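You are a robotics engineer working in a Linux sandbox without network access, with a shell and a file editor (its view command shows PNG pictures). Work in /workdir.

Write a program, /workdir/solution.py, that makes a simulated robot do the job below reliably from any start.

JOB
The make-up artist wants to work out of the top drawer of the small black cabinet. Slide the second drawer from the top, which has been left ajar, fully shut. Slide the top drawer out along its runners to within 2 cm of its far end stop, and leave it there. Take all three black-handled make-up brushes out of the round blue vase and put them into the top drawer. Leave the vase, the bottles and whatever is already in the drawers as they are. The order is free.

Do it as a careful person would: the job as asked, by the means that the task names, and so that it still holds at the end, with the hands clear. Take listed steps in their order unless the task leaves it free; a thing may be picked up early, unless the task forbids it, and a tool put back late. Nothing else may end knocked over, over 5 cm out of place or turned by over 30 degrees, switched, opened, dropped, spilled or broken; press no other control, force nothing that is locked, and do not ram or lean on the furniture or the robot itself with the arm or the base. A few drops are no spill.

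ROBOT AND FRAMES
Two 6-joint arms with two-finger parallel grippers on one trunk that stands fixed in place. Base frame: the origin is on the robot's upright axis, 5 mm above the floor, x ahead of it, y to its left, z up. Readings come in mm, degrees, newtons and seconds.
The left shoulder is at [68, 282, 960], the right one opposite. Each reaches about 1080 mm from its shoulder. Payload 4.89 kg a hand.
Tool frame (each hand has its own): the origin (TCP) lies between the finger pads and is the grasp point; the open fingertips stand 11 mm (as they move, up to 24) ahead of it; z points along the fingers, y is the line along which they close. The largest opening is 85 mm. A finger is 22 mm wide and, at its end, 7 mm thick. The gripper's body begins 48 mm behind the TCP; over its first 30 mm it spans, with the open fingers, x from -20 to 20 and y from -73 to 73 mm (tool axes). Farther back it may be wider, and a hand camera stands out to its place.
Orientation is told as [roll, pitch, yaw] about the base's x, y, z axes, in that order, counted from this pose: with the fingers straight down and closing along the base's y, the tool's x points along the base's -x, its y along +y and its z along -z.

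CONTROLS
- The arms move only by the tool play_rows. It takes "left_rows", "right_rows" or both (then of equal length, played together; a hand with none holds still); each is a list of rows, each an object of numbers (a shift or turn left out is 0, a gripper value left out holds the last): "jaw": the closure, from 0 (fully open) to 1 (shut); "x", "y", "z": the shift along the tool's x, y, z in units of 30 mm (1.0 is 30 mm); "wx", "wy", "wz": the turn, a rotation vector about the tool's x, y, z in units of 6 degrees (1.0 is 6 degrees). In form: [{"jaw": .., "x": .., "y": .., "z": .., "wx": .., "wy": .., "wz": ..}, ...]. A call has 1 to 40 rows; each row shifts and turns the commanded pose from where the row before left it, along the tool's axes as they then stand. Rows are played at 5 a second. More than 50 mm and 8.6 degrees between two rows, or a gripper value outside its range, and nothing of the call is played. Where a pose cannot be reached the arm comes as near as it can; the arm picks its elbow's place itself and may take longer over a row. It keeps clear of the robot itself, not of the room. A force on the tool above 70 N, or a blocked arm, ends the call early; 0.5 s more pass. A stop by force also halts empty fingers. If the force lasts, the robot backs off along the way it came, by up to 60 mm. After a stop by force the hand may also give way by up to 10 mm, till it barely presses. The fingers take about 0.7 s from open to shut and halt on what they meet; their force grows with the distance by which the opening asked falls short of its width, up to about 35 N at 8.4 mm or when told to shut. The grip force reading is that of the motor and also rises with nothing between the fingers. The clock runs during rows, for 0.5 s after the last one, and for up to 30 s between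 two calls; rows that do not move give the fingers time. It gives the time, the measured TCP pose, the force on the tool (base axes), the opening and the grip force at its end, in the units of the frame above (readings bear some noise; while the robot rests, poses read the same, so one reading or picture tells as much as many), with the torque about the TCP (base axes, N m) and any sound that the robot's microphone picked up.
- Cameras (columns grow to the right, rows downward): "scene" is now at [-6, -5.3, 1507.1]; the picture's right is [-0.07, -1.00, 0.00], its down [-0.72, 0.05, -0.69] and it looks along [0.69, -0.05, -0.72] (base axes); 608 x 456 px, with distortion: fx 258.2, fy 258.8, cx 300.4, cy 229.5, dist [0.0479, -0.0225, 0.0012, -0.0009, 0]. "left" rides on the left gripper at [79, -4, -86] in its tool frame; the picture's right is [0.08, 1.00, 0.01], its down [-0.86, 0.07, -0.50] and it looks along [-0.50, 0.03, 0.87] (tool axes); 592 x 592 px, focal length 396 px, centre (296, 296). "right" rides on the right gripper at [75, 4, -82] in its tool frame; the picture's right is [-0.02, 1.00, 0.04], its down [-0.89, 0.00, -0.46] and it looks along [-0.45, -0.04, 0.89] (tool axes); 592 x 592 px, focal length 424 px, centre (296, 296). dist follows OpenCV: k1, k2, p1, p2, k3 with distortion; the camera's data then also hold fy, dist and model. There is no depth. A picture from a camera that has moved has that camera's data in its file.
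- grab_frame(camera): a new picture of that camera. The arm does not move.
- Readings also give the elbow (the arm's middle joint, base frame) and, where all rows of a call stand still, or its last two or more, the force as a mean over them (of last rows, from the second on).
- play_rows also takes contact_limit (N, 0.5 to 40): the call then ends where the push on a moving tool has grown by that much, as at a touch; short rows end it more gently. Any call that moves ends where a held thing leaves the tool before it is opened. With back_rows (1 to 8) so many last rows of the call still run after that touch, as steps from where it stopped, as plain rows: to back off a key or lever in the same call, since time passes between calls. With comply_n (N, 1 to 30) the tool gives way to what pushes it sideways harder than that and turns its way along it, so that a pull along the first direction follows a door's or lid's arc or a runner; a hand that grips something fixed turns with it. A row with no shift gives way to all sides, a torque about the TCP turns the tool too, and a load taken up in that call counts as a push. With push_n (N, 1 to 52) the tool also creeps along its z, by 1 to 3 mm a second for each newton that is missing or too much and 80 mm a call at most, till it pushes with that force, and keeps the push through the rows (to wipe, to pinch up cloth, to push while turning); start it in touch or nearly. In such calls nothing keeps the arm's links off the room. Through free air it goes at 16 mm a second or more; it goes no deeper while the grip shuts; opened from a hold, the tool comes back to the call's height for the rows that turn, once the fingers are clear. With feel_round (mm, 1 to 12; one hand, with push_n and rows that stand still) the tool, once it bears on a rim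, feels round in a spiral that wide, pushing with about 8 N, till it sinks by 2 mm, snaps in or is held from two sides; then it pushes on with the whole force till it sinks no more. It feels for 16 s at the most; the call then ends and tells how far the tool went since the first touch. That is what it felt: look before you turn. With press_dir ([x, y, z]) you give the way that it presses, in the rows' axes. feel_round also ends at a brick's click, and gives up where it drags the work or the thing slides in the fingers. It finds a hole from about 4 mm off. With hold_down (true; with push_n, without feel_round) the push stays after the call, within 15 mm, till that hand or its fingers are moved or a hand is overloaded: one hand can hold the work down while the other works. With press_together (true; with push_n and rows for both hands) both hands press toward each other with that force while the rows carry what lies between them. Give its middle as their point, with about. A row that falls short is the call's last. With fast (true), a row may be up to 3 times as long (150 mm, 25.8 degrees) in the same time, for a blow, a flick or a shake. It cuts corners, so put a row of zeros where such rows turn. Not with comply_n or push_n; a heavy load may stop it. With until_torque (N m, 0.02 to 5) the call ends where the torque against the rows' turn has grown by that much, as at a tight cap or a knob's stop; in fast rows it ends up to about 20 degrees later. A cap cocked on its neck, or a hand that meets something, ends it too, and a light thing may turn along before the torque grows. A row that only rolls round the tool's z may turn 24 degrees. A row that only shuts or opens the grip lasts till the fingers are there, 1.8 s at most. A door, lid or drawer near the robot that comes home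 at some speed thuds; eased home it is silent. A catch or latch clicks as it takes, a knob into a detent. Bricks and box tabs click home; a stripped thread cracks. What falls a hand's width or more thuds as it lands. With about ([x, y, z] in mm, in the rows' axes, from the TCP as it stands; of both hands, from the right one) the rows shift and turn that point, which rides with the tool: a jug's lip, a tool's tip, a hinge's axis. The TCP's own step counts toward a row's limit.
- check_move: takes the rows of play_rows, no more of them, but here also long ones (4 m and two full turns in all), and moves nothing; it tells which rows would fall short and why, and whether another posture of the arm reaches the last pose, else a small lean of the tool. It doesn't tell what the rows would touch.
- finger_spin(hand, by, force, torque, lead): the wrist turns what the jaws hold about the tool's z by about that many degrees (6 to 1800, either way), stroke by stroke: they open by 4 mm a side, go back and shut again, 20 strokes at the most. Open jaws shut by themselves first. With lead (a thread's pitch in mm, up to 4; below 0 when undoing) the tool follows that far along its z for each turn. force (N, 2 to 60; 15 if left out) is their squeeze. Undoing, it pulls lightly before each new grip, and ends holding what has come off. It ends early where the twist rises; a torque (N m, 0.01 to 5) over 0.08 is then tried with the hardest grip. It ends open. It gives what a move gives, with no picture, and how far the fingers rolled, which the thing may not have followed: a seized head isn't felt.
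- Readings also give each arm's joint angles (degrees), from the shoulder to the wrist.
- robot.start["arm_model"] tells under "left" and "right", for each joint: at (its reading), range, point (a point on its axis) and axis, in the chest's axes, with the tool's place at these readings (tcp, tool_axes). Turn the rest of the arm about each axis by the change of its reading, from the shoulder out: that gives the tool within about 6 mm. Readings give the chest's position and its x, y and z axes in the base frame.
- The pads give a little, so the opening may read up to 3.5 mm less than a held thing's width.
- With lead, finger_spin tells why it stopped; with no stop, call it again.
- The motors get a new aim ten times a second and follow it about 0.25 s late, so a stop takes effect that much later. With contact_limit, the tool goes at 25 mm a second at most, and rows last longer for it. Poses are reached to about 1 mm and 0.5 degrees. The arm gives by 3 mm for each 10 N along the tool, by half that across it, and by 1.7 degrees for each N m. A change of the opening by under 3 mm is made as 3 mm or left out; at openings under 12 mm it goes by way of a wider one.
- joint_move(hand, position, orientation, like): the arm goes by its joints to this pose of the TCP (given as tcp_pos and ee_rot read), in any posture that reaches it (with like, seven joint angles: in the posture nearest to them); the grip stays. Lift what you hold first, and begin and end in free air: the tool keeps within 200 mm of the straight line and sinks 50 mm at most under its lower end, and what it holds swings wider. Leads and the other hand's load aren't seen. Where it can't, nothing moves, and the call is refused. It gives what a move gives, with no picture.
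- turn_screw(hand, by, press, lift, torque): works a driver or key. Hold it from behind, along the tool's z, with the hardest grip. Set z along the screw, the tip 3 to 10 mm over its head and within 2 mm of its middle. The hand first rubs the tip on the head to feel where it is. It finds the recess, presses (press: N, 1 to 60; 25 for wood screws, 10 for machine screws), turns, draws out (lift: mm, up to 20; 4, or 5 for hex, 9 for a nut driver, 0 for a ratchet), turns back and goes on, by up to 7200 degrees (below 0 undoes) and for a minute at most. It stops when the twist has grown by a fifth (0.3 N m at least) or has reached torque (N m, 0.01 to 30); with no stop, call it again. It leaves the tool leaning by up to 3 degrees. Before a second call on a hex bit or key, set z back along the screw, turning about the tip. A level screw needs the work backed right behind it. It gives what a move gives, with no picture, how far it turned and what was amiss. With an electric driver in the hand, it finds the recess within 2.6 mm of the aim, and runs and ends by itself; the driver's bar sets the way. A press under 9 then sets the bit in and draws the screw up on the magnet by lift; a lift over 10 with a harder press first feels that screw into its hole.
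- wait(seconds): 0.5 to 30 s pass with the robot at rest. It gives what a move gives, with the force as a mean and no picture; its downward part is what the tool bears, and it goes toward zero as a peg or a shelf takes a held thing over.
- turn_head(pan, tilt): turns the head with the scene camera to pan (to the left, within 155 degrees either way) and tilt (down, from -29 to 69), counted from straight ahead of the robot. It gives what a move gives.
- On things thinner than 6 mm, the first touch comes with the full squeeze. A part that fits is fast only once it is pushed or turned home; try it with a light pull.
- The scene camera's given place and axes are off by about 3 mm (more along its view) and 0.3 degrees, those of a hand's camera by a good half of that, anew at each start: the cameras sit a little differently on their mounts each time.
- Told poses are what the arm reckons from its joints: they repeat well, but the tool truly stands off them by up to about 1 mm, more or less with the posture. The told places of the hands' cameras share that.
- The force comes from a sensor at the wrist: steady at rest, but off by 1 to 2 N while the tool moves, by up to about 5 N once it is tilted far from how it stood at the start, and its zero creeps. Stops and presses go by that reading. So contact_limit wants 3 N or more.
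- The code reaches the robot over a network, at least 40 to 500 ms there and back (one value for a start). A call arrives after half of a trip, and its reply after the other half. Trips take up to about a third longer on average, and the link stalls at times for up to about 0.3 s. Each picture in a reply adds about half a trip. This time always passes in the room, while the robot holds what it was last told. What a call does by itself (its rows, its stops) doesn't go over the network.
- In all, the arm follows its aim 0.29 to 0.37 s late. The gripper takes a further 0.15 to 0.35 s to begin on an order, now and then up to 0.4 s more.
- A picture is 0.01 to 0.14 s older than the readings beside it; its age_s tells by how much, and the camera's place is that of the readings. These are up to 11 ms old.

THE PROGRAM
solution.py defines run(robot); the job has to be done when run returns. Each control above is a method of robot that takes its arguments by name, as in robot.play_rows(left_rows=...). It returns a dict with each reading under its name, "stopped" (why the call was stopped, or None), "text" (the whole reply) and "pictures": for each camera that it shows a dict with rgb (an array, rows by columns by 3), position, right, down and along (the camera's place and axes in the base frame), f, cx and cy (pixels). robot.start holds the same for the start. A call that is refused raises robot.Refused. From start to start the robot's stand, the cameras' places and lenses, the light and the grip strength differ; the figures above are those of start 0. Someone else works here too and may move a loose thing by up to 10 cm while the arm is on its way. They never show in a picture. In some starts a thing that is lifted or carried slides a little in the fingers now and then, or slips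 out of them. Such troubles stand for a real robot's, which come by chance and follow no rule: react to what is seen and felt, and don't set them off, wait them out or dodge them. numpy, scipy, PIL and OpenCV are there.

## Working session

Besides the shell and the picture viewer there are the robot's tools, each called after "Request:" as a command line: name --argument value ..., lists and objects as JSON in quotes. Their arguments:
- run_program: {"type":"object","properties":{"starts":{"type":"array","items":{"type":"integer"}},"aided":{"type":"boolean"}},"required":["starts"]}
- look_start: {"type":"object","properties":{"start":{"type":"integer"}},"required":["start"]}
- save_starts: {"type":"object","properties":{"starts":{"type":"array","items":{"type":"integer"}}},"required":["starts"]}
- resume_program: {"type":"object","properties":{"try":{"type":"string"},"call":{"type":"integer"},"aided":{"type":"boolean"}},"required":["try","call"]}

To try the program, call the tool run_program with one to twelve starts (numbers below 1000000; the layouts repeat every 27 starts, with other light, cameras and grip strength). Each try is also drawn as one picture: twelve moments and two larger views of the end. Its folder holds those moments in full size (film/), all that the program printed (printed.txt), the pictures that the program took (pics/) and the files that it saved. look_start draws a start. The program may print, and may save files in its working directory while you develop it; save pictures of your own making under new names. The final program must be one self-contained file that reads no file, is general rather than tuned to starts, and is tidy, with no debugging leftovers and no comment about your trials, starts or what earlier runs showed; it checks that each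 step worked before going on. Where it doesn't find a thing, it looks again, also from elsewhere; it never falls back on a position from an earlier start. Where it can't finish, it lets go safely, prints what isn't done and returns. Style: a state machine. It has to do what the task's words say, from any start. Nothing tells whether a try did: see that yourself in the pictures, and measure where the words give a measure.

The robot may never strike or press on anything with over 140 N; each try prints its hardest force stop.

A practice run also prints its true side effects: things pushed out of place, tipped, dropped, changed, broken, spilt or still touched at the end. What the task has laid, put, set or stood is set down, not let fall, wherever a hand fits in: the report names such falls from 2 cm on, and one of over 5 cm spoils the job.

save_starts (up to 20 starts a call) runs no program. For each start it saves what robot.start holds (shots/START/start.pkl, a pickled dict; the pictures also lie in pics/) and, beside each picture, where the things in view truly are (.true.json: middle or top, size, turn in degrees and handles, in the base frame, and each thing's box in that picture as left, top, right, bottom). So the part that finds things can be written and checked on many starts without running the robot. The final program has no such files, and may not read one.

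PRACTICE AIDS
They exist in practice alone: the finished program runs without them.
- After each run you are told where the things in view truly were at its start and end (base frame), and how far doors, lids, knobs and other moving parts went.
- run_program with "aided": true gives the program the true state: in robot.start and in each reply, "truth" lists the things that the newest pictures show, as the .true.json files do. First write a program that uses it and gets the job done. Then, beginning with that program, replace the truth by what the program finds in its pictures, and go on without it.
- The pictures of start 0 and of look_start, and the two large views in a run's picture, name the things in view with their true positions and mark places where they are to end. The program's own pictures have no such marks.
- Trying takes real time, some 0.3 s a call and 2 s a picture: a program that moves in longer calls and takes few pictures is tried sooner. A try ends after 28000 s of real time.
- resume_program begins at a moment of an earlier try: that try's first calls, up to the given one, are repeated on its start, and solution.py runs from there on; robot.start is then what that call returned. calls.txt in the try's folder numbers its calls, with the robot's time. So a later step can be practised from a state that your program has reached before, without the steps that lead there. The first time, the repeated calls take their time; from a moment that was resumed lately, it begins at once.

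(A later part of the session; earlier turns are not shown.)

Request:
run_program --starts '[5400,5401,5402,5403,5404,5405,5406,5407,5409,5411,5412,5413]'

```text
start 5400: the program ran to its end; ended at 397 s after 288 calls; force stops 0; side effects: none; picture: runs/035_start5400/film.png
truly, at the start (base frame, mm): black cabinet second drawer middle [778.0, 124.0, 523.0], slid to 96.2 (shut 0.0, open 300.0); black cabinet top drawer middle [875.0, 121.0, 712.0], slid to 0.0 (shut 0.0, open 300.0); make-up brush middle [783.0, -18.0, 938.0], turned -150.0 degrees; make-up brush middle [814.0, 5.0, 938.0], turned 66.0 degrees; make-up brush middle [818.0, -33.0, 938.0], turned -54.0 degrees; smoothing lotion bottle middle [829.0, 252.0, 958.0], turned 86.0 degrees; mousse bottle middle [737.0, -35.0, 924.0], turned -42.0 degrees; scalp tonic bottle middle [829.0, 112.0, 934.0], turned -52.0 degrees; globe vase middle [805.0, -15.0, 899.0], turned 6.0 degrees; volume lotion bottle middle [895.0, -40.0, 983.0], turned -12.0 degrees; gloss serum bottle middle [943.0, 165.0, 968.0], turned -4.0 degrees
truly, at the end (base frame, mm): black cabinet second drawer middle [875.0, 121.0, 523.0], slid to 0.0 (shut 0.0, open 300.0); black cabinet top drawer middle [575.0, 130.0, 712.0], slid to 299.5 (shut 0.0, open 300.0); make-up brush middle [574.0, 34.0, 667.0], turned -136.0 degrees; inside of the black cabinet top drawer top [643.0, 128.0, 660.0], turned -2.0 degrees; make-up brush middle [584.0, 94.0, 667.0], turned 74.0 degrees; make-up brush middle [517.0, 213.0, 667.0], turned -154.0 degrees
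truly, parts that move: black cabinet second drawer slides from 0 (shut) to 300 (open) mm: 96.2 at the start, 0 to 96.6 on the way, 0 at the end; black cabinet top drawer slides from 0 (shut) to 300 (open) mm: 0 at the start, 0 to 300 on the way, 299.5 at the end; black cabinet third drawer slides from 0 (shut) to 300 (open) mm: 0 at the start, 0 to 0 on the way, 0 at the end
Done.

start 5401: the program ran to its end; ended at 413 s after 256 calls; force stops 0; side effects: none; picture: runs/035_start5401/film.png
truly, at the start (base frame, mm): black cabinet second drawer middle [777.0, 137.0, 526.0], slid to 97.4 (shut 0.0, open 300.0); black cabinet top drawer middle [874.0, 144.0, 715.0], slid to 0.0 (shut 0.0, open 300.0); make-up brush middle [800.0, -3.0, 941.0], turned -174.0 degrees; make-up brush middle [832.0, 19.0, 941.0], turned 66.0 degrees; make-up brush middle [835.0, -19.0, 941.0], turned -54.0 degrees; mousse bottle middle [752.0, -25.0, 926.0], turned -36.0 degrees; smoothing lotion bottle middle [775.0, 280.0, 964.0], turned 137.0 degrees; globe vase middle [823.0, -1.0, 902.0], turned 6.0 degrees; volume lotion bottle middle [910.0, -14.0, 979.0], turned -6.0 degrees; scalp tonic bottle middle [816.0, 131.0, 943.0], turned -50.0 degrees
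truly, at the end (base frame, mm): black cabinet second drawer middle [874.0, 144.0, 526.0], slid to 0.0 (shut 0.0, open 300.0); black cabinet top drawer middle [576.0, 124.0, 715.0], slid to 299.2 (shut 0.0, open 300.0); make-up brush middle [572.0, 145.0, 670.0], turned -161.0 degrees; inside of the black cabinet top drawer top [643.0, 129.0, 663.0], turned 4.0 degrees; make-up brush middle [582.0, 6.0, 670.0], turned 106.0 degrees; make-up brush middle [531.0, 102.0, 670.0], turned -162.0 degrees
truly, parts that move: black cabinet second drawer slides from 0 (shut) to 300 (open) mm: 97.4 at the start, 0 to 98.4 on the way, 0 at the end; black cabinet top drawer slides from 0 (shut) to 300 (open) mm: 0 at the start, 0 to 300 on the way, 299.2 at the end; black cabinet third drawer slides from 0 (shut) to 300 (open) mm: 0 at the start, 0 to 0 on the way, 0 at the end
Done.

start 5402: the program ran to its end; ended at 360 s after 257 calls; force stops 0; side effects: none; picture: runs/035_start5402/film.png
truly, at the start (base frame, mm): black cabinet second drawer middle [742.0, 6.0, 535.0], slid to 127.3 (shut 0.0, open 300.0); black cabinet top drawer middle [869.0, -7.0, 725.0], slid to 0.0 (shut 0.0, open 300.0); make-up brush middle [769.0, -140.0, 950.0], turned 167.0 degrees; make-up brush middle [806.0, -129.0, 950.0], turned 47.0 degrees; make-up brush middle [797.0, -166.0, 950.0], turned -73.0 degrees; mousse bottle middle [719.0, -152.0, 932.0], turned -46.0 degrees; scalp tonic bottle middle [786.0, -39.0, 950.0], turned -75.0 degrees; smoothing lotion bottle middle [857.0, 97.0, 971.0], turned 144.0 degrees; volume lotion bottle middle [876.0, -169.0, 994.0], turned -16.0 degrees; globe vase middle [791.0, -145.0, 911.0], turned -13.0 degrees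; gloss serum bottle middle [907.0, -16.0, 987.0], turned 64.0 degrees; tea tree lotion bottle middle [952.0, -194.0, 944.0], turned 26.0 degrees; texture lotion bottle middle [916.0, -101.0, 986.0], turned -21.0 degrees
truly, at the end (base frame, mm): black cabinet second drawer middle [868.0, -7.0, 535.0], slid to 0.0 (shut 0.0, open 300.0); black cabinet top drawer middle [572.0, 25.0, 725.0], slid to 298.3 (shut 0.0, open 300.0); make-up brush middle [620.0, 102.0, 679.0], turned -112.0 degrees; inside of the black cabinet top drawer top [639.0, 17.0, 672.0], turned -6.0 degrees; make-up brush middle [493.0, 13.0, 679.0], turned 11.0 degrees; make-up brush middle [555.0, 32.0, 679.0], turned -8.0 degrees
truly, parts that move: black cabinet second drawer slides from 0 (shut) to 300 (open) mm: 127.3 at the start, -0 to 128.2 on the way, 0 at the end; black cabinet top drawer slides from 0 (shut) to 300 (open) mm: 0 at the start, 0 to 300 on the way, 298.3 at the end; black cabinet third drawer slides from 0 (shut) to 300 (open) mm: 0 at the start, 0 to 0 on the way, 0 at the end
Done.

start 5403: the program ran to its end; ended at 371 s after 264 calls; force stops 0; side effects: none; picture: runs/035_start5403/film.png
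truly, at the start (base frame, mm): black cabinet second drawer middle [760.0, 150.0, 524.0], slid to 138.9 (shut 0.0, open 300.0); black cabinet top drawer middle [899.0, 155.0, 713.0], slid to 0.0 (shut 0.0, open 300.0); make-up brush middle [820.0, 1.0, 939.0], turned 179.0 degrees; make-up brush middle [853.0, 19.0, 939.0], turned 59.0 degrees; make-up brush middle [852.0, -19.0, 939.0], turned -61.0 degrees; mousse bottle middle [781.0, 45.0, 927.0], turned -58.0 degrees; smoothing lotion bottle middle [844.0, 292.0, 971.0], turned 143.0 degrees; scalp tonic bottle middle [827.0, 116.0, 938.0], turned 4.0 degrees
truly, at the end (base frame, mm): black cabinet second drawer middle [899.0, 155.0, 524.0], slid to -0.0 (shut 0.0, open 300.0); black cabinet top drawer middle [600.0, 144.0, 713.0], slid to 299.3 (shut 0.0, open 300.0); make-up brush middle [599.0, 241.0, 668.0], turned -69.0 degrees; inside of the black cabinet top drawer top [667.0, 147.0, 661.0], turned 2.0 degrees; make-up brush middle [658.0, 72.0, 668.0], turned -76.0 degrees; make-up brush middle [555.0, 120.0, 668.0], turned -164.0 degrees
truly, parts that move: black cabinet second drawer slides from 0 (shut) to 300 (open) mm: 138.9 at the start, 0 to 139.4 on the way, -0 at the end; black cabinet top drawer slides from 0 (shut) to 300 (open) mm: 0 at the start, 0 to 300 on the way, 299.3 at the end; black cabinet third drawer slides from 0 (shut) to 300 (open) mm: 0 at the start, 0 to 0 on the way, 0 at the end
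Done.

start 5404: the program ran to its end; ended at 363 s after 266 calls; force stops 0; side effects: none; picture: runs/035_start5404/film.png
truly, at the start (base frame, mm): black cabinet second drawer middle [685.0, 214.0, 520.0], slid to 137.7 (shut 0.0, open 300.0); black cabinet top drawer middle [822.0, 231.0, 709.0], slid to 0.0 (shut 0.0, open 300.0); make-up brush middle [754.0, 86.0, 934.0], turned -164.0 degrees; make-up brush middle [789.0, 102.0, 934.0], turned 53.0 degrees; make-up brush middle [790.0, 68.0, 934.0], turned -38.0 degrees; smoothing lotion bottle middle [730.0, 285.0, 964.0], turned 68.0 degrees; mousse bottle middle [715.0, 37.0, 918.0], turned -35.0 degrees; scalp tonic bottle middle [797.0, 203.0, 933.0], turned -23.0 degrees; globe vase middle [776.0, 84.0, 896.0], turned -6.0 degrees; hair rinse bottle middle [950.0, 316.0, 996.0], turned 124.0 degrees; volume lotion bottle middle [866.0, 75.0, 985.0], turned -3.0 degrees
truly, at the end (base frame, mm): black cabinet second drawer middle [822.0, 231.0, 520.0], slid to -0.0 (shut 0.0, open 300.0); black cabinet top drawer middle [525.0, 195.0, 709.0], slid to 298.8 (shut 0.0, open 300.0); make-up brush middle [467.0, 94.0, 663.0], turned -23.0 degrees; inside of the black cabinet top drawer top [593.0, 203.0, 656.0], turned 7.0 degrees; make-up brush middle [495.0, 293.0, 663.0], turned -25.0 degrees; make-up brush middle [527.0, 157.0, 663.0], turned 51.0 degrees; smoothing lotion bottle middle [730.0, 285.0, 964.0], turned 68.0 degrees
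truly, parts that move: black cabinet second drawer slides from 0 (shut) to 300 (open) mm: 137.7 at the start, -0 to 137.8 on the way, -0 at the end; black cabinet top drawer slides from 0 (shut) to 300 (open) mm: 0 at the start, 0 to 300 on the way, 298.8 at the end; black cabinet third drawer slides from 0 (shut) to 300 (open) mm: 0 at the start, 0 to 0 on the way, 0 at the end
Done.

start 5405: the program ran to its end; ended at 388 s after 267 calls; force stops 0; side effects: none; picture: runs/035_start5405/film.png
truly, at the start (base frame, mm): black cabinet second drawer middle [689.0, 139.0, 537.0], slid to 128.1 (shut 0.0, open 300.0); black cabinet top drawer middle [817.0, 143.0, 726.0], slid to 0.0 (shut 0.0, open 300.0); make-up brush middle [737.0, -6.0, 951.0], turned -170.0 degrees; make-up brush middle [766.0, 19.0, 951.0], turned 70.0 degrees; make-up brush middle [776.0, -16.0, 951.0], turned -35.0 degrees; smoothing lotion bottle middle [721.0, 190.0, 982.0], turned 152.0 degrees; mousse bottle middle [693.0, -37.0, 936.0], turned -66.0 degrees; scalp tonic bottle middle [743.0, 119.0, 952.0], turned -60.0 degrees; texture lotion bottle middle [848.0, 116.0, 995.0], turned 12.0 degrees; globe vase middle [759.0, -2.0, 913.0], turned 10.0 degrees; volume lotion bottle middle [846.0, -6.0, 994.0], turned 6.0 degrees; hair rinse bottle middle [986.0, 254.0, 1001.0], turned 19.0 degrees
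truly, at the end (base frame, mm): black cabinet second drawer middle [816.0, 143.0, 537.0], slid to 0.2 (shut 0.0, open 300.0); black cabinet top drawer middle [517.0, 133.0, 726.0], slid to 299.3 (shut 0.0, open 300.0); make-up brush middle [533.0, 51.0, 680.0], turned -93.0 degrees; inside of the black cabinet top drawer top [585.0, 136.0, 673.0], turned 2.0 degrees; make-up brush middle [514.0, 138.0, 680.0], turned -165.0 degrees; make-up brush middle [528.0, 215.0, 680.0], turned 91.0 degrees; smoothing lotion bottle middle [721.0, 190.0, 982.0], turned 152.0 degrees
truly, parts that move: black cabinet second drawer slides from 0 (shut) to 300 (open) mm: 128.1 at the start, 0.2 to 128.2 on the way, 0.2 at the end; black cabinet top drawer slides from 0 (shut) to 300 (open) mm: 0 at the start, 0 to 300 on the way, 299.3 at the end; black cabinet third drawer slides from 0 (shut) to 300 (open) mm: 0 at the start, 0 to 0 on the way, 0 at the end
Done.

start 5406: the program ran to its end; ended at 421 s after 270 calls; force stops 0; side effects: none; picture: runs/035_start5406/film.png
truly, at the start (base frame, mm): black cabinet second drawer middle [711.0, 164.0, 523.0], slid to 103.6 (shut 0.0, open 300.0); black cabinet top drawer middle [814.0, 174.0, 712.0], slid to 0.0 (shut 0.0, open 300.0); make-up brush middle [747.0, 18.0, 937.0], turned -167.0 degrees; make-up brush middle [776.0, 44.0, 937.0], turned 73.0 degrees; make-up brush middle [784.0, 7.0, 937.0], turned -47.0 degrees; mousse bottle middle [698.0, 2.0, 924.0], turned -34.0 degrees; smoothing lotion bottle middle [703.0, 275.0, 968.0], turned 73.0 degrees; globe vase middle [769.0, 23.0, 899.0], turned 13.0 degrees; volume lotion bottle middle [855.0, 17.0, 985.0], turned -4.0 degrees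; scalp tonic bottle middle [719.0, 124.0, 936.0], turned -33.0 degrees; texture lotion bottle middle [830.0, 147.0, 982.0], turned 20.0 degrees; tea tree lotion bottle middle [913.0, 64.0, 931.0], turned 54.0 degrees; hair primer bottle middle [968.0, 12.0, 940.0], turned 41.0 degrees
truly, at the end (base frame, mm): black cabinet second drawer middle [814.0, 174.0, 523.0], slid to -0.0 (shut 0.0, open 300.0); black cabinet top drawer middle [516.0, 144.0, 712.0], slid to 299.3 (shut 0.0, open 300.0); make-up brush middle [524.0, 230.0, 666.0], turned -85.0 degrees; inside of the black cabinet top drawer top [584.0, 151.0, 659.0], turned 6.0 degrees; make-up brush middle [457.0, 38.0, 666.0], turned 152.0 degrees; make-up brush middle [525.0, 89.0, 666.0], turned 47.0 degrees; smoothing lotion bottle middle [703.0, 275.0, 968.0], turned 73.0 degrees
truly, parts that move: black cabinet second drawer slides from 0 (shut) to 300 (open) mm: 103.6 at the start, 0 to 103.9 on the way, -0 at the end; black cabinet top drawer slides from 0 (shut) to 300 (open) mm: 0 at the start, 0 to 300 on the way, 299.3 at the end; black cabinet third drawer slides from 0 (shut) to 300 (open) mm: 0 at the start, 0 to 0 on the way, 0 at the end
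Done.

start 5407: the program ran to its end; ended at 371 s after 255 calls; force stops 0; side effects: none; picture: runs/035_start5407/film.png
truly, at the start (base frame, mm): black cabinet second drawer middle [730.0, 35.0, 520.0], slid to 113.1 (shut 0.0, open 300.0); black cabinet top drawer middle [842.0, 27.0, 709.0], slid to 0.0 (shut 0.0, open 300.0); make-up brush middle [750.0, -113.0, 935.0], turned -173.0 degrees; make-up brush middle [781.0, -91.0, 935.0], turned 67.0 degrees; make-up brush middle [785.0, -128.0, 935.0], turned -53.0 degrees; mousse bottle middle [698.0, -123.0, 923.0], turned -44.0 degrees; volume lotion bottle middle [855.0, -134.0, 987.0], turned -14.0 degrees; globe vase middle [772.0, -111.0, 896.0], turned 7.0 degrees; smoothing lotion bottle middle [744.0, 134.0, 964.0], turned 41.0 degrees; texture lotion bottle middle [867.0, -48.0, 974.0], turned -2.0 degrees; scalp tonic bottle middle [784.0, 28.0, 931.0], turned -12.0 degrees; tea tree lotion bottle middle [949.0, -141.0, 929.0], turned 12.0 degrees; hair primer bottle middle [970.0, -82.0, 940.0], turned -3.0 degrees; gloss serum bottle middle [909.0, 52.0, 968.0], turned -22.0 degrees
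truly, at the end (base frame, mm): black cabinet second drawer middle [842.0, 27.0, 520.0], slid to -0.0 (shut 0.0, open 300.0); black cabinet top drawer middle [544.0, 49.0, 709.0], slid to 299.6 (shut 0.0, open 300.0); make-up brush middle [581.0, -33.0, 664.0], turned -80.0 degrees; inside of the black cabinet top drawer top [611.0, 44.0, 657.0], turned -4.0 degrees; make-up brush middle [455.0, -40.0, 664.0], turned 144.0 degrees; make-up brush middle [525.0, 51.0, 664.0], turned 0.0 degrees
truly, parts that move: black cabinet second drawer slides from 0 (shut) to 300 (open) mm: 113.1 at the start, -0 to 113.6 on the way, -0 at the end; black cabinet top drawer slides from 0 (shut) to 300 (open) mm: 0 at the start, 0 to 300 on the way, 299.6 at the end; black cabinet third drawer slides from 0 (shut) to 300 (open) mm: 0 at the start, 0 to 0 on the way, 0 at the end
Done.

start 5409: the program ran to its end; ended at 384 s after 259 calls; force stops 0; side effects: none; picture: runs/035_start5409/film.png
truly, at the start (base frame, mm): black cabinet second drawer middle [720.0, 127.0, 531.0], slid to 98.1 (shut 0.0, open 300.0); black cabinet top drawer middle [818.0, 134.0, 721.0], slid to 0.0 (shut 0.0, open 300.0); make-up brush middle [747.0, -23.0, 946.0], turned -179.0 degrees; make-up brush middle [774.0, 5.0, 946.0], turned 76.0 degrees; make-up brush middle [784.0, -32.0, 946.0], turned -44.0 degrees; smoothing lotion bottle middle [788.0, 222.0, 978.0], turned 44.0 degrees; mousse bottle middle [698.0, -36.0, 937.0], turned -36.0 degrees; scalp tonic bottle middle [786.0, 119.0, 945.0], turned -51.0 degrees; globe vase middle [769.0, -16.0, 907.0], turned 16.0 degrees; volume lotion bottle middle [855.0, -24.0, 986.0], turned -6.0 degrees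; hair rinse bottle middle [945.0, 259.0, 1003.0], turned 120.0 degrees; texture lotion bottle middle [860.0, 108.0, 991.0], turned 26.0 degrees
truly, at the end (base frame, mm): black cabinet second drawer middle [818.0, 134.0, 531.0], slid to 0.0 (shut 0.0, open 300.0); black cabinet top drawer middle [520.0, 111.0, 721.0], slid to 298.8 (shut 0.0, open 300.0); make-up brush middle [555.0, 193.0, 675.0], turned -100.0 degrees; inside of the black cabinet top drawer top [588.0, 116.0, 668.0], turned 4.0 degrees; make-up brush middle [503.0, 111.0, 675.0], turned 20.0 degrees
truly, parts that move: black cabinet second drawer slides from 0 (shut) to 300 (open) mm: 98.1 at the start, 0 to 98.1 on the way, 0 at the end; black cabinet top drawer slides from 0 (shut) to 300 (open) mm: 0 at the start, 0 to 299.7 on the way, 298.8 at the end; black cabinet third drawer slides from 0 (shut) to 300 (open) mm: 0 at the start, 0 to 0 on the way, 0 at the end
Done.

start 5411: the program ran to its end; ended at 396 s after 256 calls; force stops 0; side effects: none; picture: runs/035_start5411/film.png
truly, at the start (base frame, mm): black cabinet second drawer middle [692.0, 24.0, 529.0], slid to 132.6 (shut 0.0, open 300.0); black cabinet top drawer middle [825.0, 14.0, 718.0], slid to 0.0 (shut 0.0, open 300.0); make-up brush middle [733.0, -131.0, 944.0], turned 165.0 degrees; make-up brush middle [770.0, -121.0, 944.0], turned 45.0 degrees; make-up brush middle [760.0, -158.0, 944.0], turned -75.0 degrees; scalp tonic bottle middle [749.0, 18.0, 944.0], turned -53.0 degrees; smoothing lotion bottle middle [823.0, 147.0, 976.0], turned 64.0 degrees; mousse bottle middle [683.0, -94.0, 929.0], turned -75.0 degrees; texture lotion bottle middle [828.0, -47.0, 979.0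], turned 0.0 degrees; globe vase middle [754.0, -137.0, 905.0], turned -15.0 degrees; volume lotion bottle middle [838.0, -147.0, 986.0], turned -14.0 degrees; gloss serum bottle middle [922.0, 26.0, 978.0], turned 16.0 degrees
truly, at the end (base frame, mm): black cabinet second drawer middle [824.0, 14.0, 529.0], slid to 0.3 (shut 0.0, open 300.0); black cabinet top drawer middle [526.0, 35.0, 718.0], slid to 299.5 (shut 0.0, open 300.0); make-up brush middle [591.0, 108.0, 673.0], turned -113.0 degrees; inside of the black cabinet top drawer top [593.0, 31.0, 665.0], turned -4.0 degrees; make-up brush middle [467.0, -16.0, 673.0], turned -151.0 degrees; make-up brush middle [510.0, 41.0, 673.0], turned -156.0 degrees
truly, parts that move: black cabinet second drawer slides from 0 (shut) to 300 (open) mm: 132.6 at the start, 0 to 132.8 on the way, 0.3 at the end; black cabinet top drawer slides from 0 (shut) to 300 (open) mm: 0 at the start, 0 to 300 on the way, 299.5 at the end; black cabinet third drawer slides from 0 (shut) to 300 (open) mm: 0 at the start, 0 to 0 on the way, 0 at the end
Done.

start 5412: the program ran to its end; ended at 378 s after 257 calls; force stops 0; side effects: none; picture: runs/035_start5412/film.png
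truly, at the start (base frame, mm): black cabinet second drawer middle [691.0, 147.0, 533.0], slid to 138.1 (shut 0.0, open 300.0); black cabinet top drawer middle [829.0, 147.0, 723.0], slid to 0.0 (shut 0.0, open 300.0); make-up brush middle [744.0, 8.0, 948.0], turned -179.0 degrees; make-up brush middle [777.0, 28.0, 948.0], turned 49.0 degrees; make-up brush middle [778.0, -10.0, 948.0], turned -59.0 degrees; smoothing lotion bottle middle [777.0, 272.0, 975.0], turned 40.0 degrees; mousse bottle middle [718.0, -48.0, 935.0], turned -28.0 degrees; scalp tonic bottle middle [748.0, 128.0, 949.0], turned -14.0 degrees; globe vase middle [766.0, 8.0, 909.0], turned 1.0 degrees
truly, at the end (base frame, mm): black cabinet second drawer middle [829.0, 147.0, 533.0], slid to 0.0 (shut 0.0, open 300.0); black cabinet top drawer middle [529.0, 147.0, 723.0], slid to 299.5 (shut 0.0, open 300.0); make-up brush middle [509.0, 152.0, 677.0], turned -133.0 degrees; inside of the black cabinet top drawer top [597.0, 147.0, 670.0], turned 0.0 degrees; make-up brush middle [462.0, 85.0, 677.0], turned 28.0 degrees; make-up brush middle [526.0, 36.0, 677.0], turned -54.0 degrees
truly, parts that move: black cabinet second drawer slides from 0 (shut) to 300 (open) mm: 138.1 at the start, 0 to 139 on the way, 0 at the end; black cabinet top drawer slides from 0 (shut) to 300 (open) mm: 0 at the start, 0 to 300 on the way, 299.5 at the end; black cabinet third drawer slides from 0 (shut) to 300 (open) mm: 0 at the start, 0 to 0 on the way, 0 at the end
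Done.

start 5413: the program ran to its end; ended at 376 s after 296 calls; force stops 0; side effects: none; picture: runs/035_start5413/film.png
truly, at the start (base frame, mm): black cabinet second drawer middle [728.0, 126.0, 522.0], slid to 142.1 (shut 0.0, open 300.0); black cabinet top drawer middle [870.0, 120.0, 711.0], slid to 0.0 (shut 0.0, open 300.0); make-up brush middle [779.0, -26.0, 937.0], turned 177.0 degrees; make-up brush middle [813.0, -9.0, 937.0], turned 57.0 degrees; make-up brush middle [811.0, -47.0, 937.0], turned -63.0 degrees; mousse bottle middle [729.0, -34.0, 926.0], turned -43.0 degrees; globe vase middle [801.0, -27.0, 898.0], turned -3.0 degrees; smoothing lotion bottle middle [776.0, 267.0, 965.0], turned 69.0 degrees; volume lotion bottle middle [906.0, -51.0, 974.0], turned 12.0 degrees; scalp tonic bottle middle [844.0, 114.0, 941.0], turned -45.0 degrees; texture lotion bottle middle [911.0, 42.0, 976.0], turned -38.0 degrees
truly, at the end (base frame, mm): black cabinet second drawer middle [869.0, 120.0, 522.0], slid to 0.0 (shut 0.0, open 300.0); black cabinet top drawer middle [571.0, 133.0, 711.0], slid to 299.1 (shut 0.0, open 300.0); make-up brush middle [579.0, 54.0, 666.0], turned -94.0 degrees; inside of the black cabinet top drawer top [638.0, 130.0, 658.0], turned -3.0 degrees; make-up brush middle [600.0, 215.0, 665.0], turned 91.0 degrees; make-up brush middle [569.0, 137.0, 666.0], turned 13.0 degrees
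truly, parts that move: black cabinet second drawer slides from 0 (shut) to 300 (open) mm: 142.1 at the start, 0 to 142.3 on the way, 0 at the end; black cabinet top drawer slides from 0 (shut) to 300 (open) mm: 0 at the start, 0 to 300 on the way, 299.1 at the end; black cabinet third drawer slides from 0 (shut) to 300 (open) mm: 0 at the start, 0 to 0 on the way, 0 at the end
Done.
```

```bash
cd /workdir && python3 - <<'E'
import glob,cv2,numpy as np
rows=[]
for r in ('035_start5409','031_start23','031_start24'):
    f=sorted(glob.glob(f'runs/{r}/pics/*.png'))
    ims=[]
    for p in f[-8:-6]+[f[-5]]:
        im=cv2.resize(cv2.imread(p),(480,480))
        im=(255*(im/255.)**0.6).astype(np.uint8)
        cv2.putText(im,f"{r} {p.split('/')[-1]}",(5,20),0,0.6,(0,255,255),2)
        ims.append(im)
    rows.append(np.hstack(ims))
cv2.imwrite('dev/check035.png',np.vstack(rows))
E
for d in runs/035_*; do echo -n "$d: "; tr -d '\0' < $d/printed.txt | tr -s ' \n' ' '; echo; done
ls runs/035_start5409; sed -n 25,40p runs/035_start5409/calls.txt | cut -c1-260
echo; grep -ihoE "thud[a-z ]*|click[a-z ]*|slip[a-z ]*|left the tool[a-z ]*|stopped[^;.]{0,70}" runs/03[45]_*/calls.txt | sed -E 's/[0-9]+/N/g' | sort | uniq -c | sort -rn | head -20; md5sum solution.py
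```

```text
runs/035_start5400: Done. 
runs/035_start5401: Done. 
runs/035_start5402: Done. 
runs/035_start5403: Done. 
runs/035_start5404: Done. 
runs/035_start5405: Done. 
runs/035_start5406: Done. 
runs/035_start5407: Done. 
runs/035_start5409: Done. 
runs/035_start5411: Done. 
runs/035_start5412: Done. 
runs/035_start5413: Done. 
calls.txt
film
film.png
pics
printed.txt
solution.py
25 27.4 s wait
26 27.7 s grab_frame
27 28.1 s check_move
28 30.3 s play_rows
29 31.6 s wait
30 31.8 s grab_frame
31 32.3 s check_move
32 32.6 s check_move
33 34.4 s play_rows
34 37.9 s play_rows
35 40.2 s play_rows
36 41.8 s play_rows
37 48.5 s play_rows
38 50.1 s play_rows
39 51.6 s play_rows
40 53.5 s play_rows

fcd724aa25fa0832b0cf54f00518daff  solution.py
```

View /workdir/dev/check035.png

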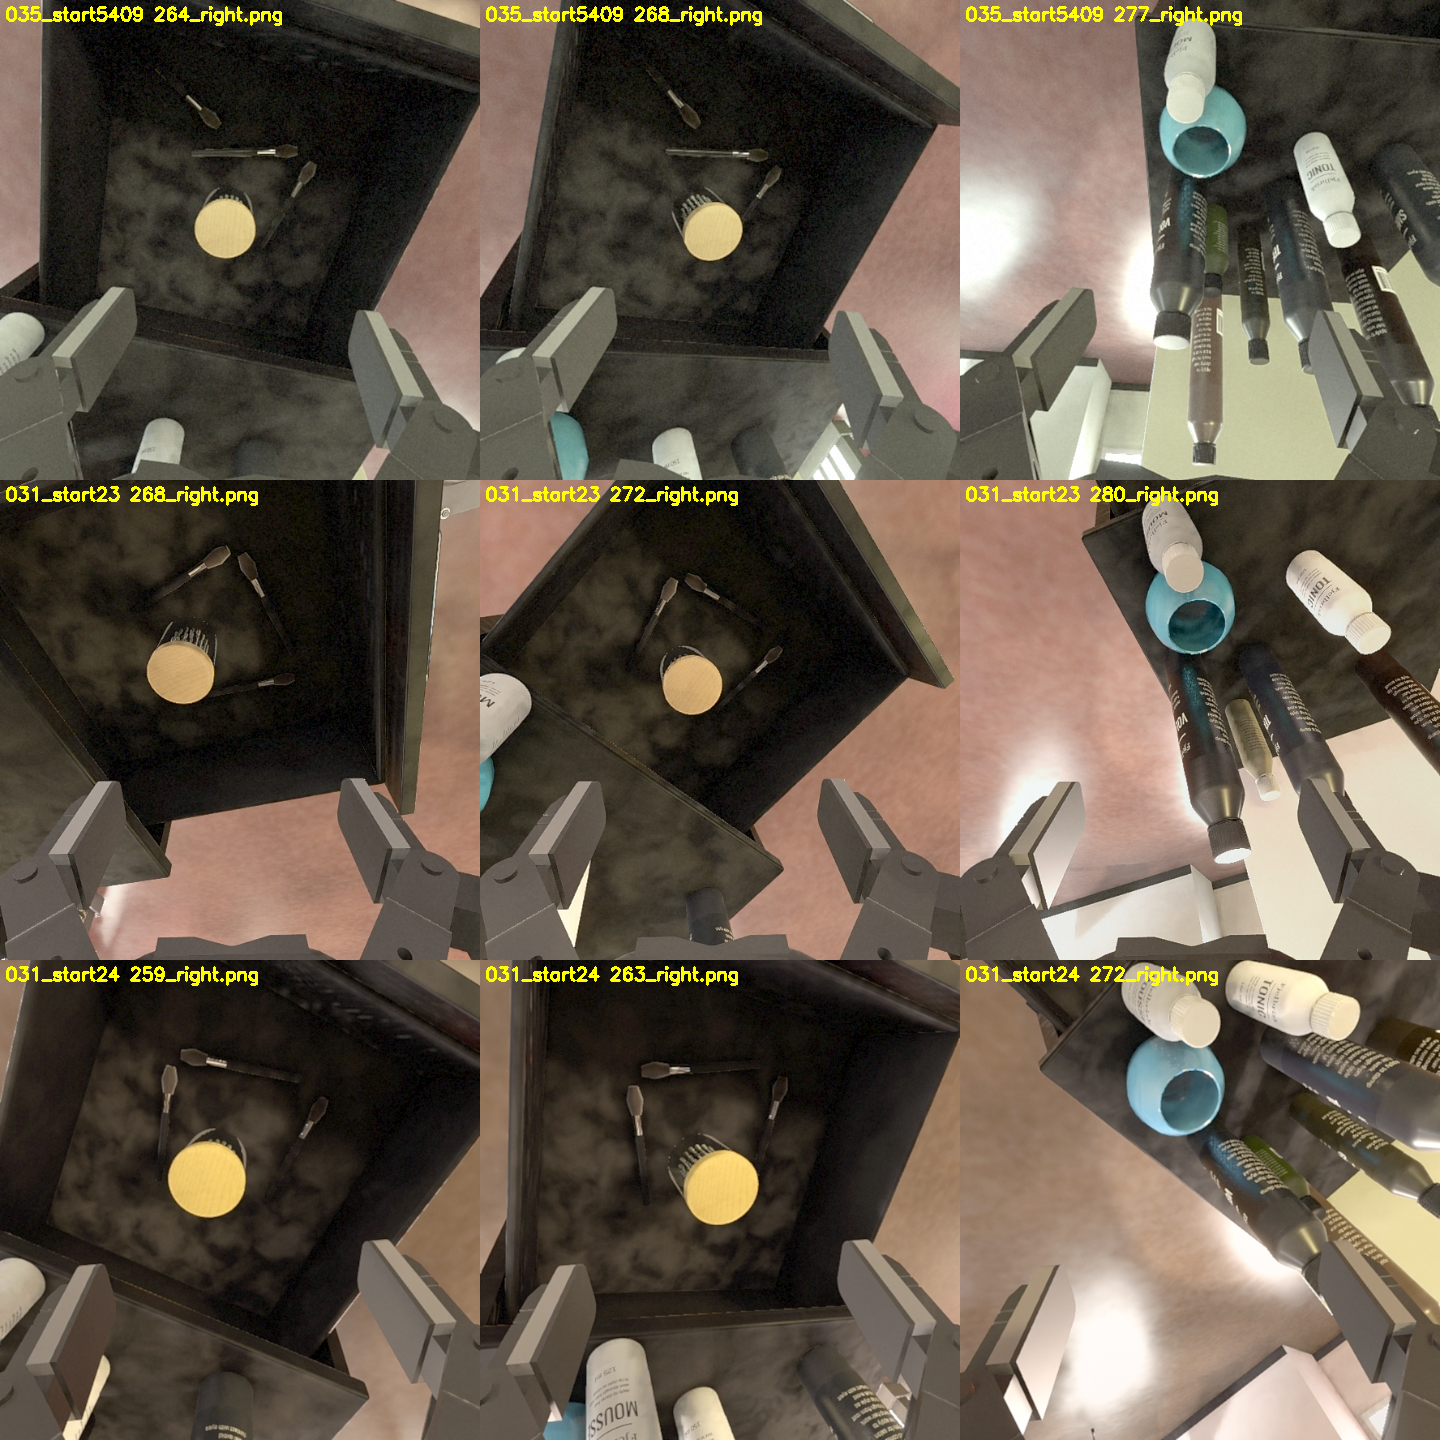

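View /workdir/runs/035_start5409/film.png

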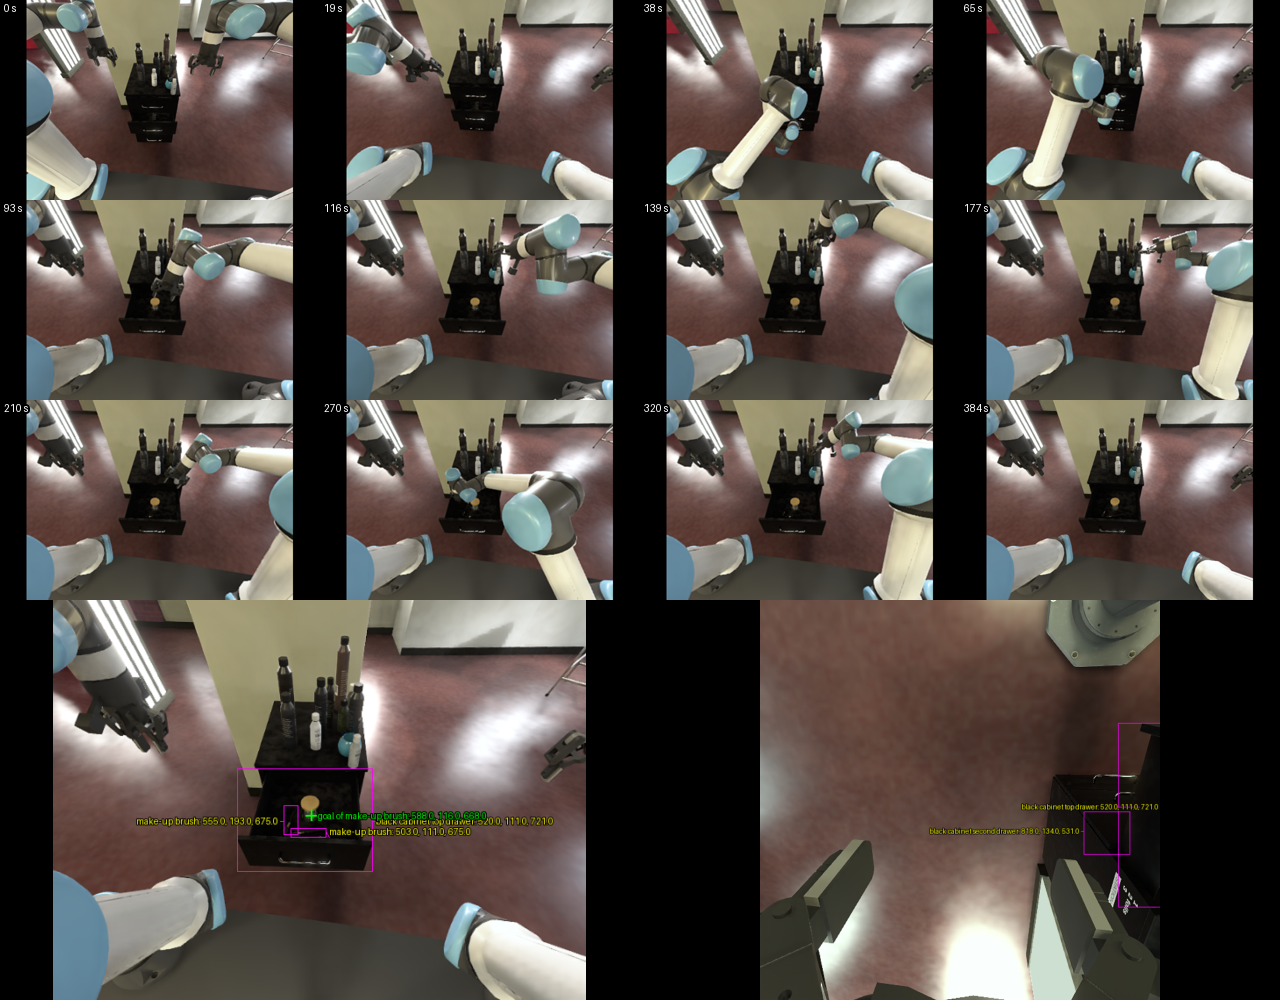

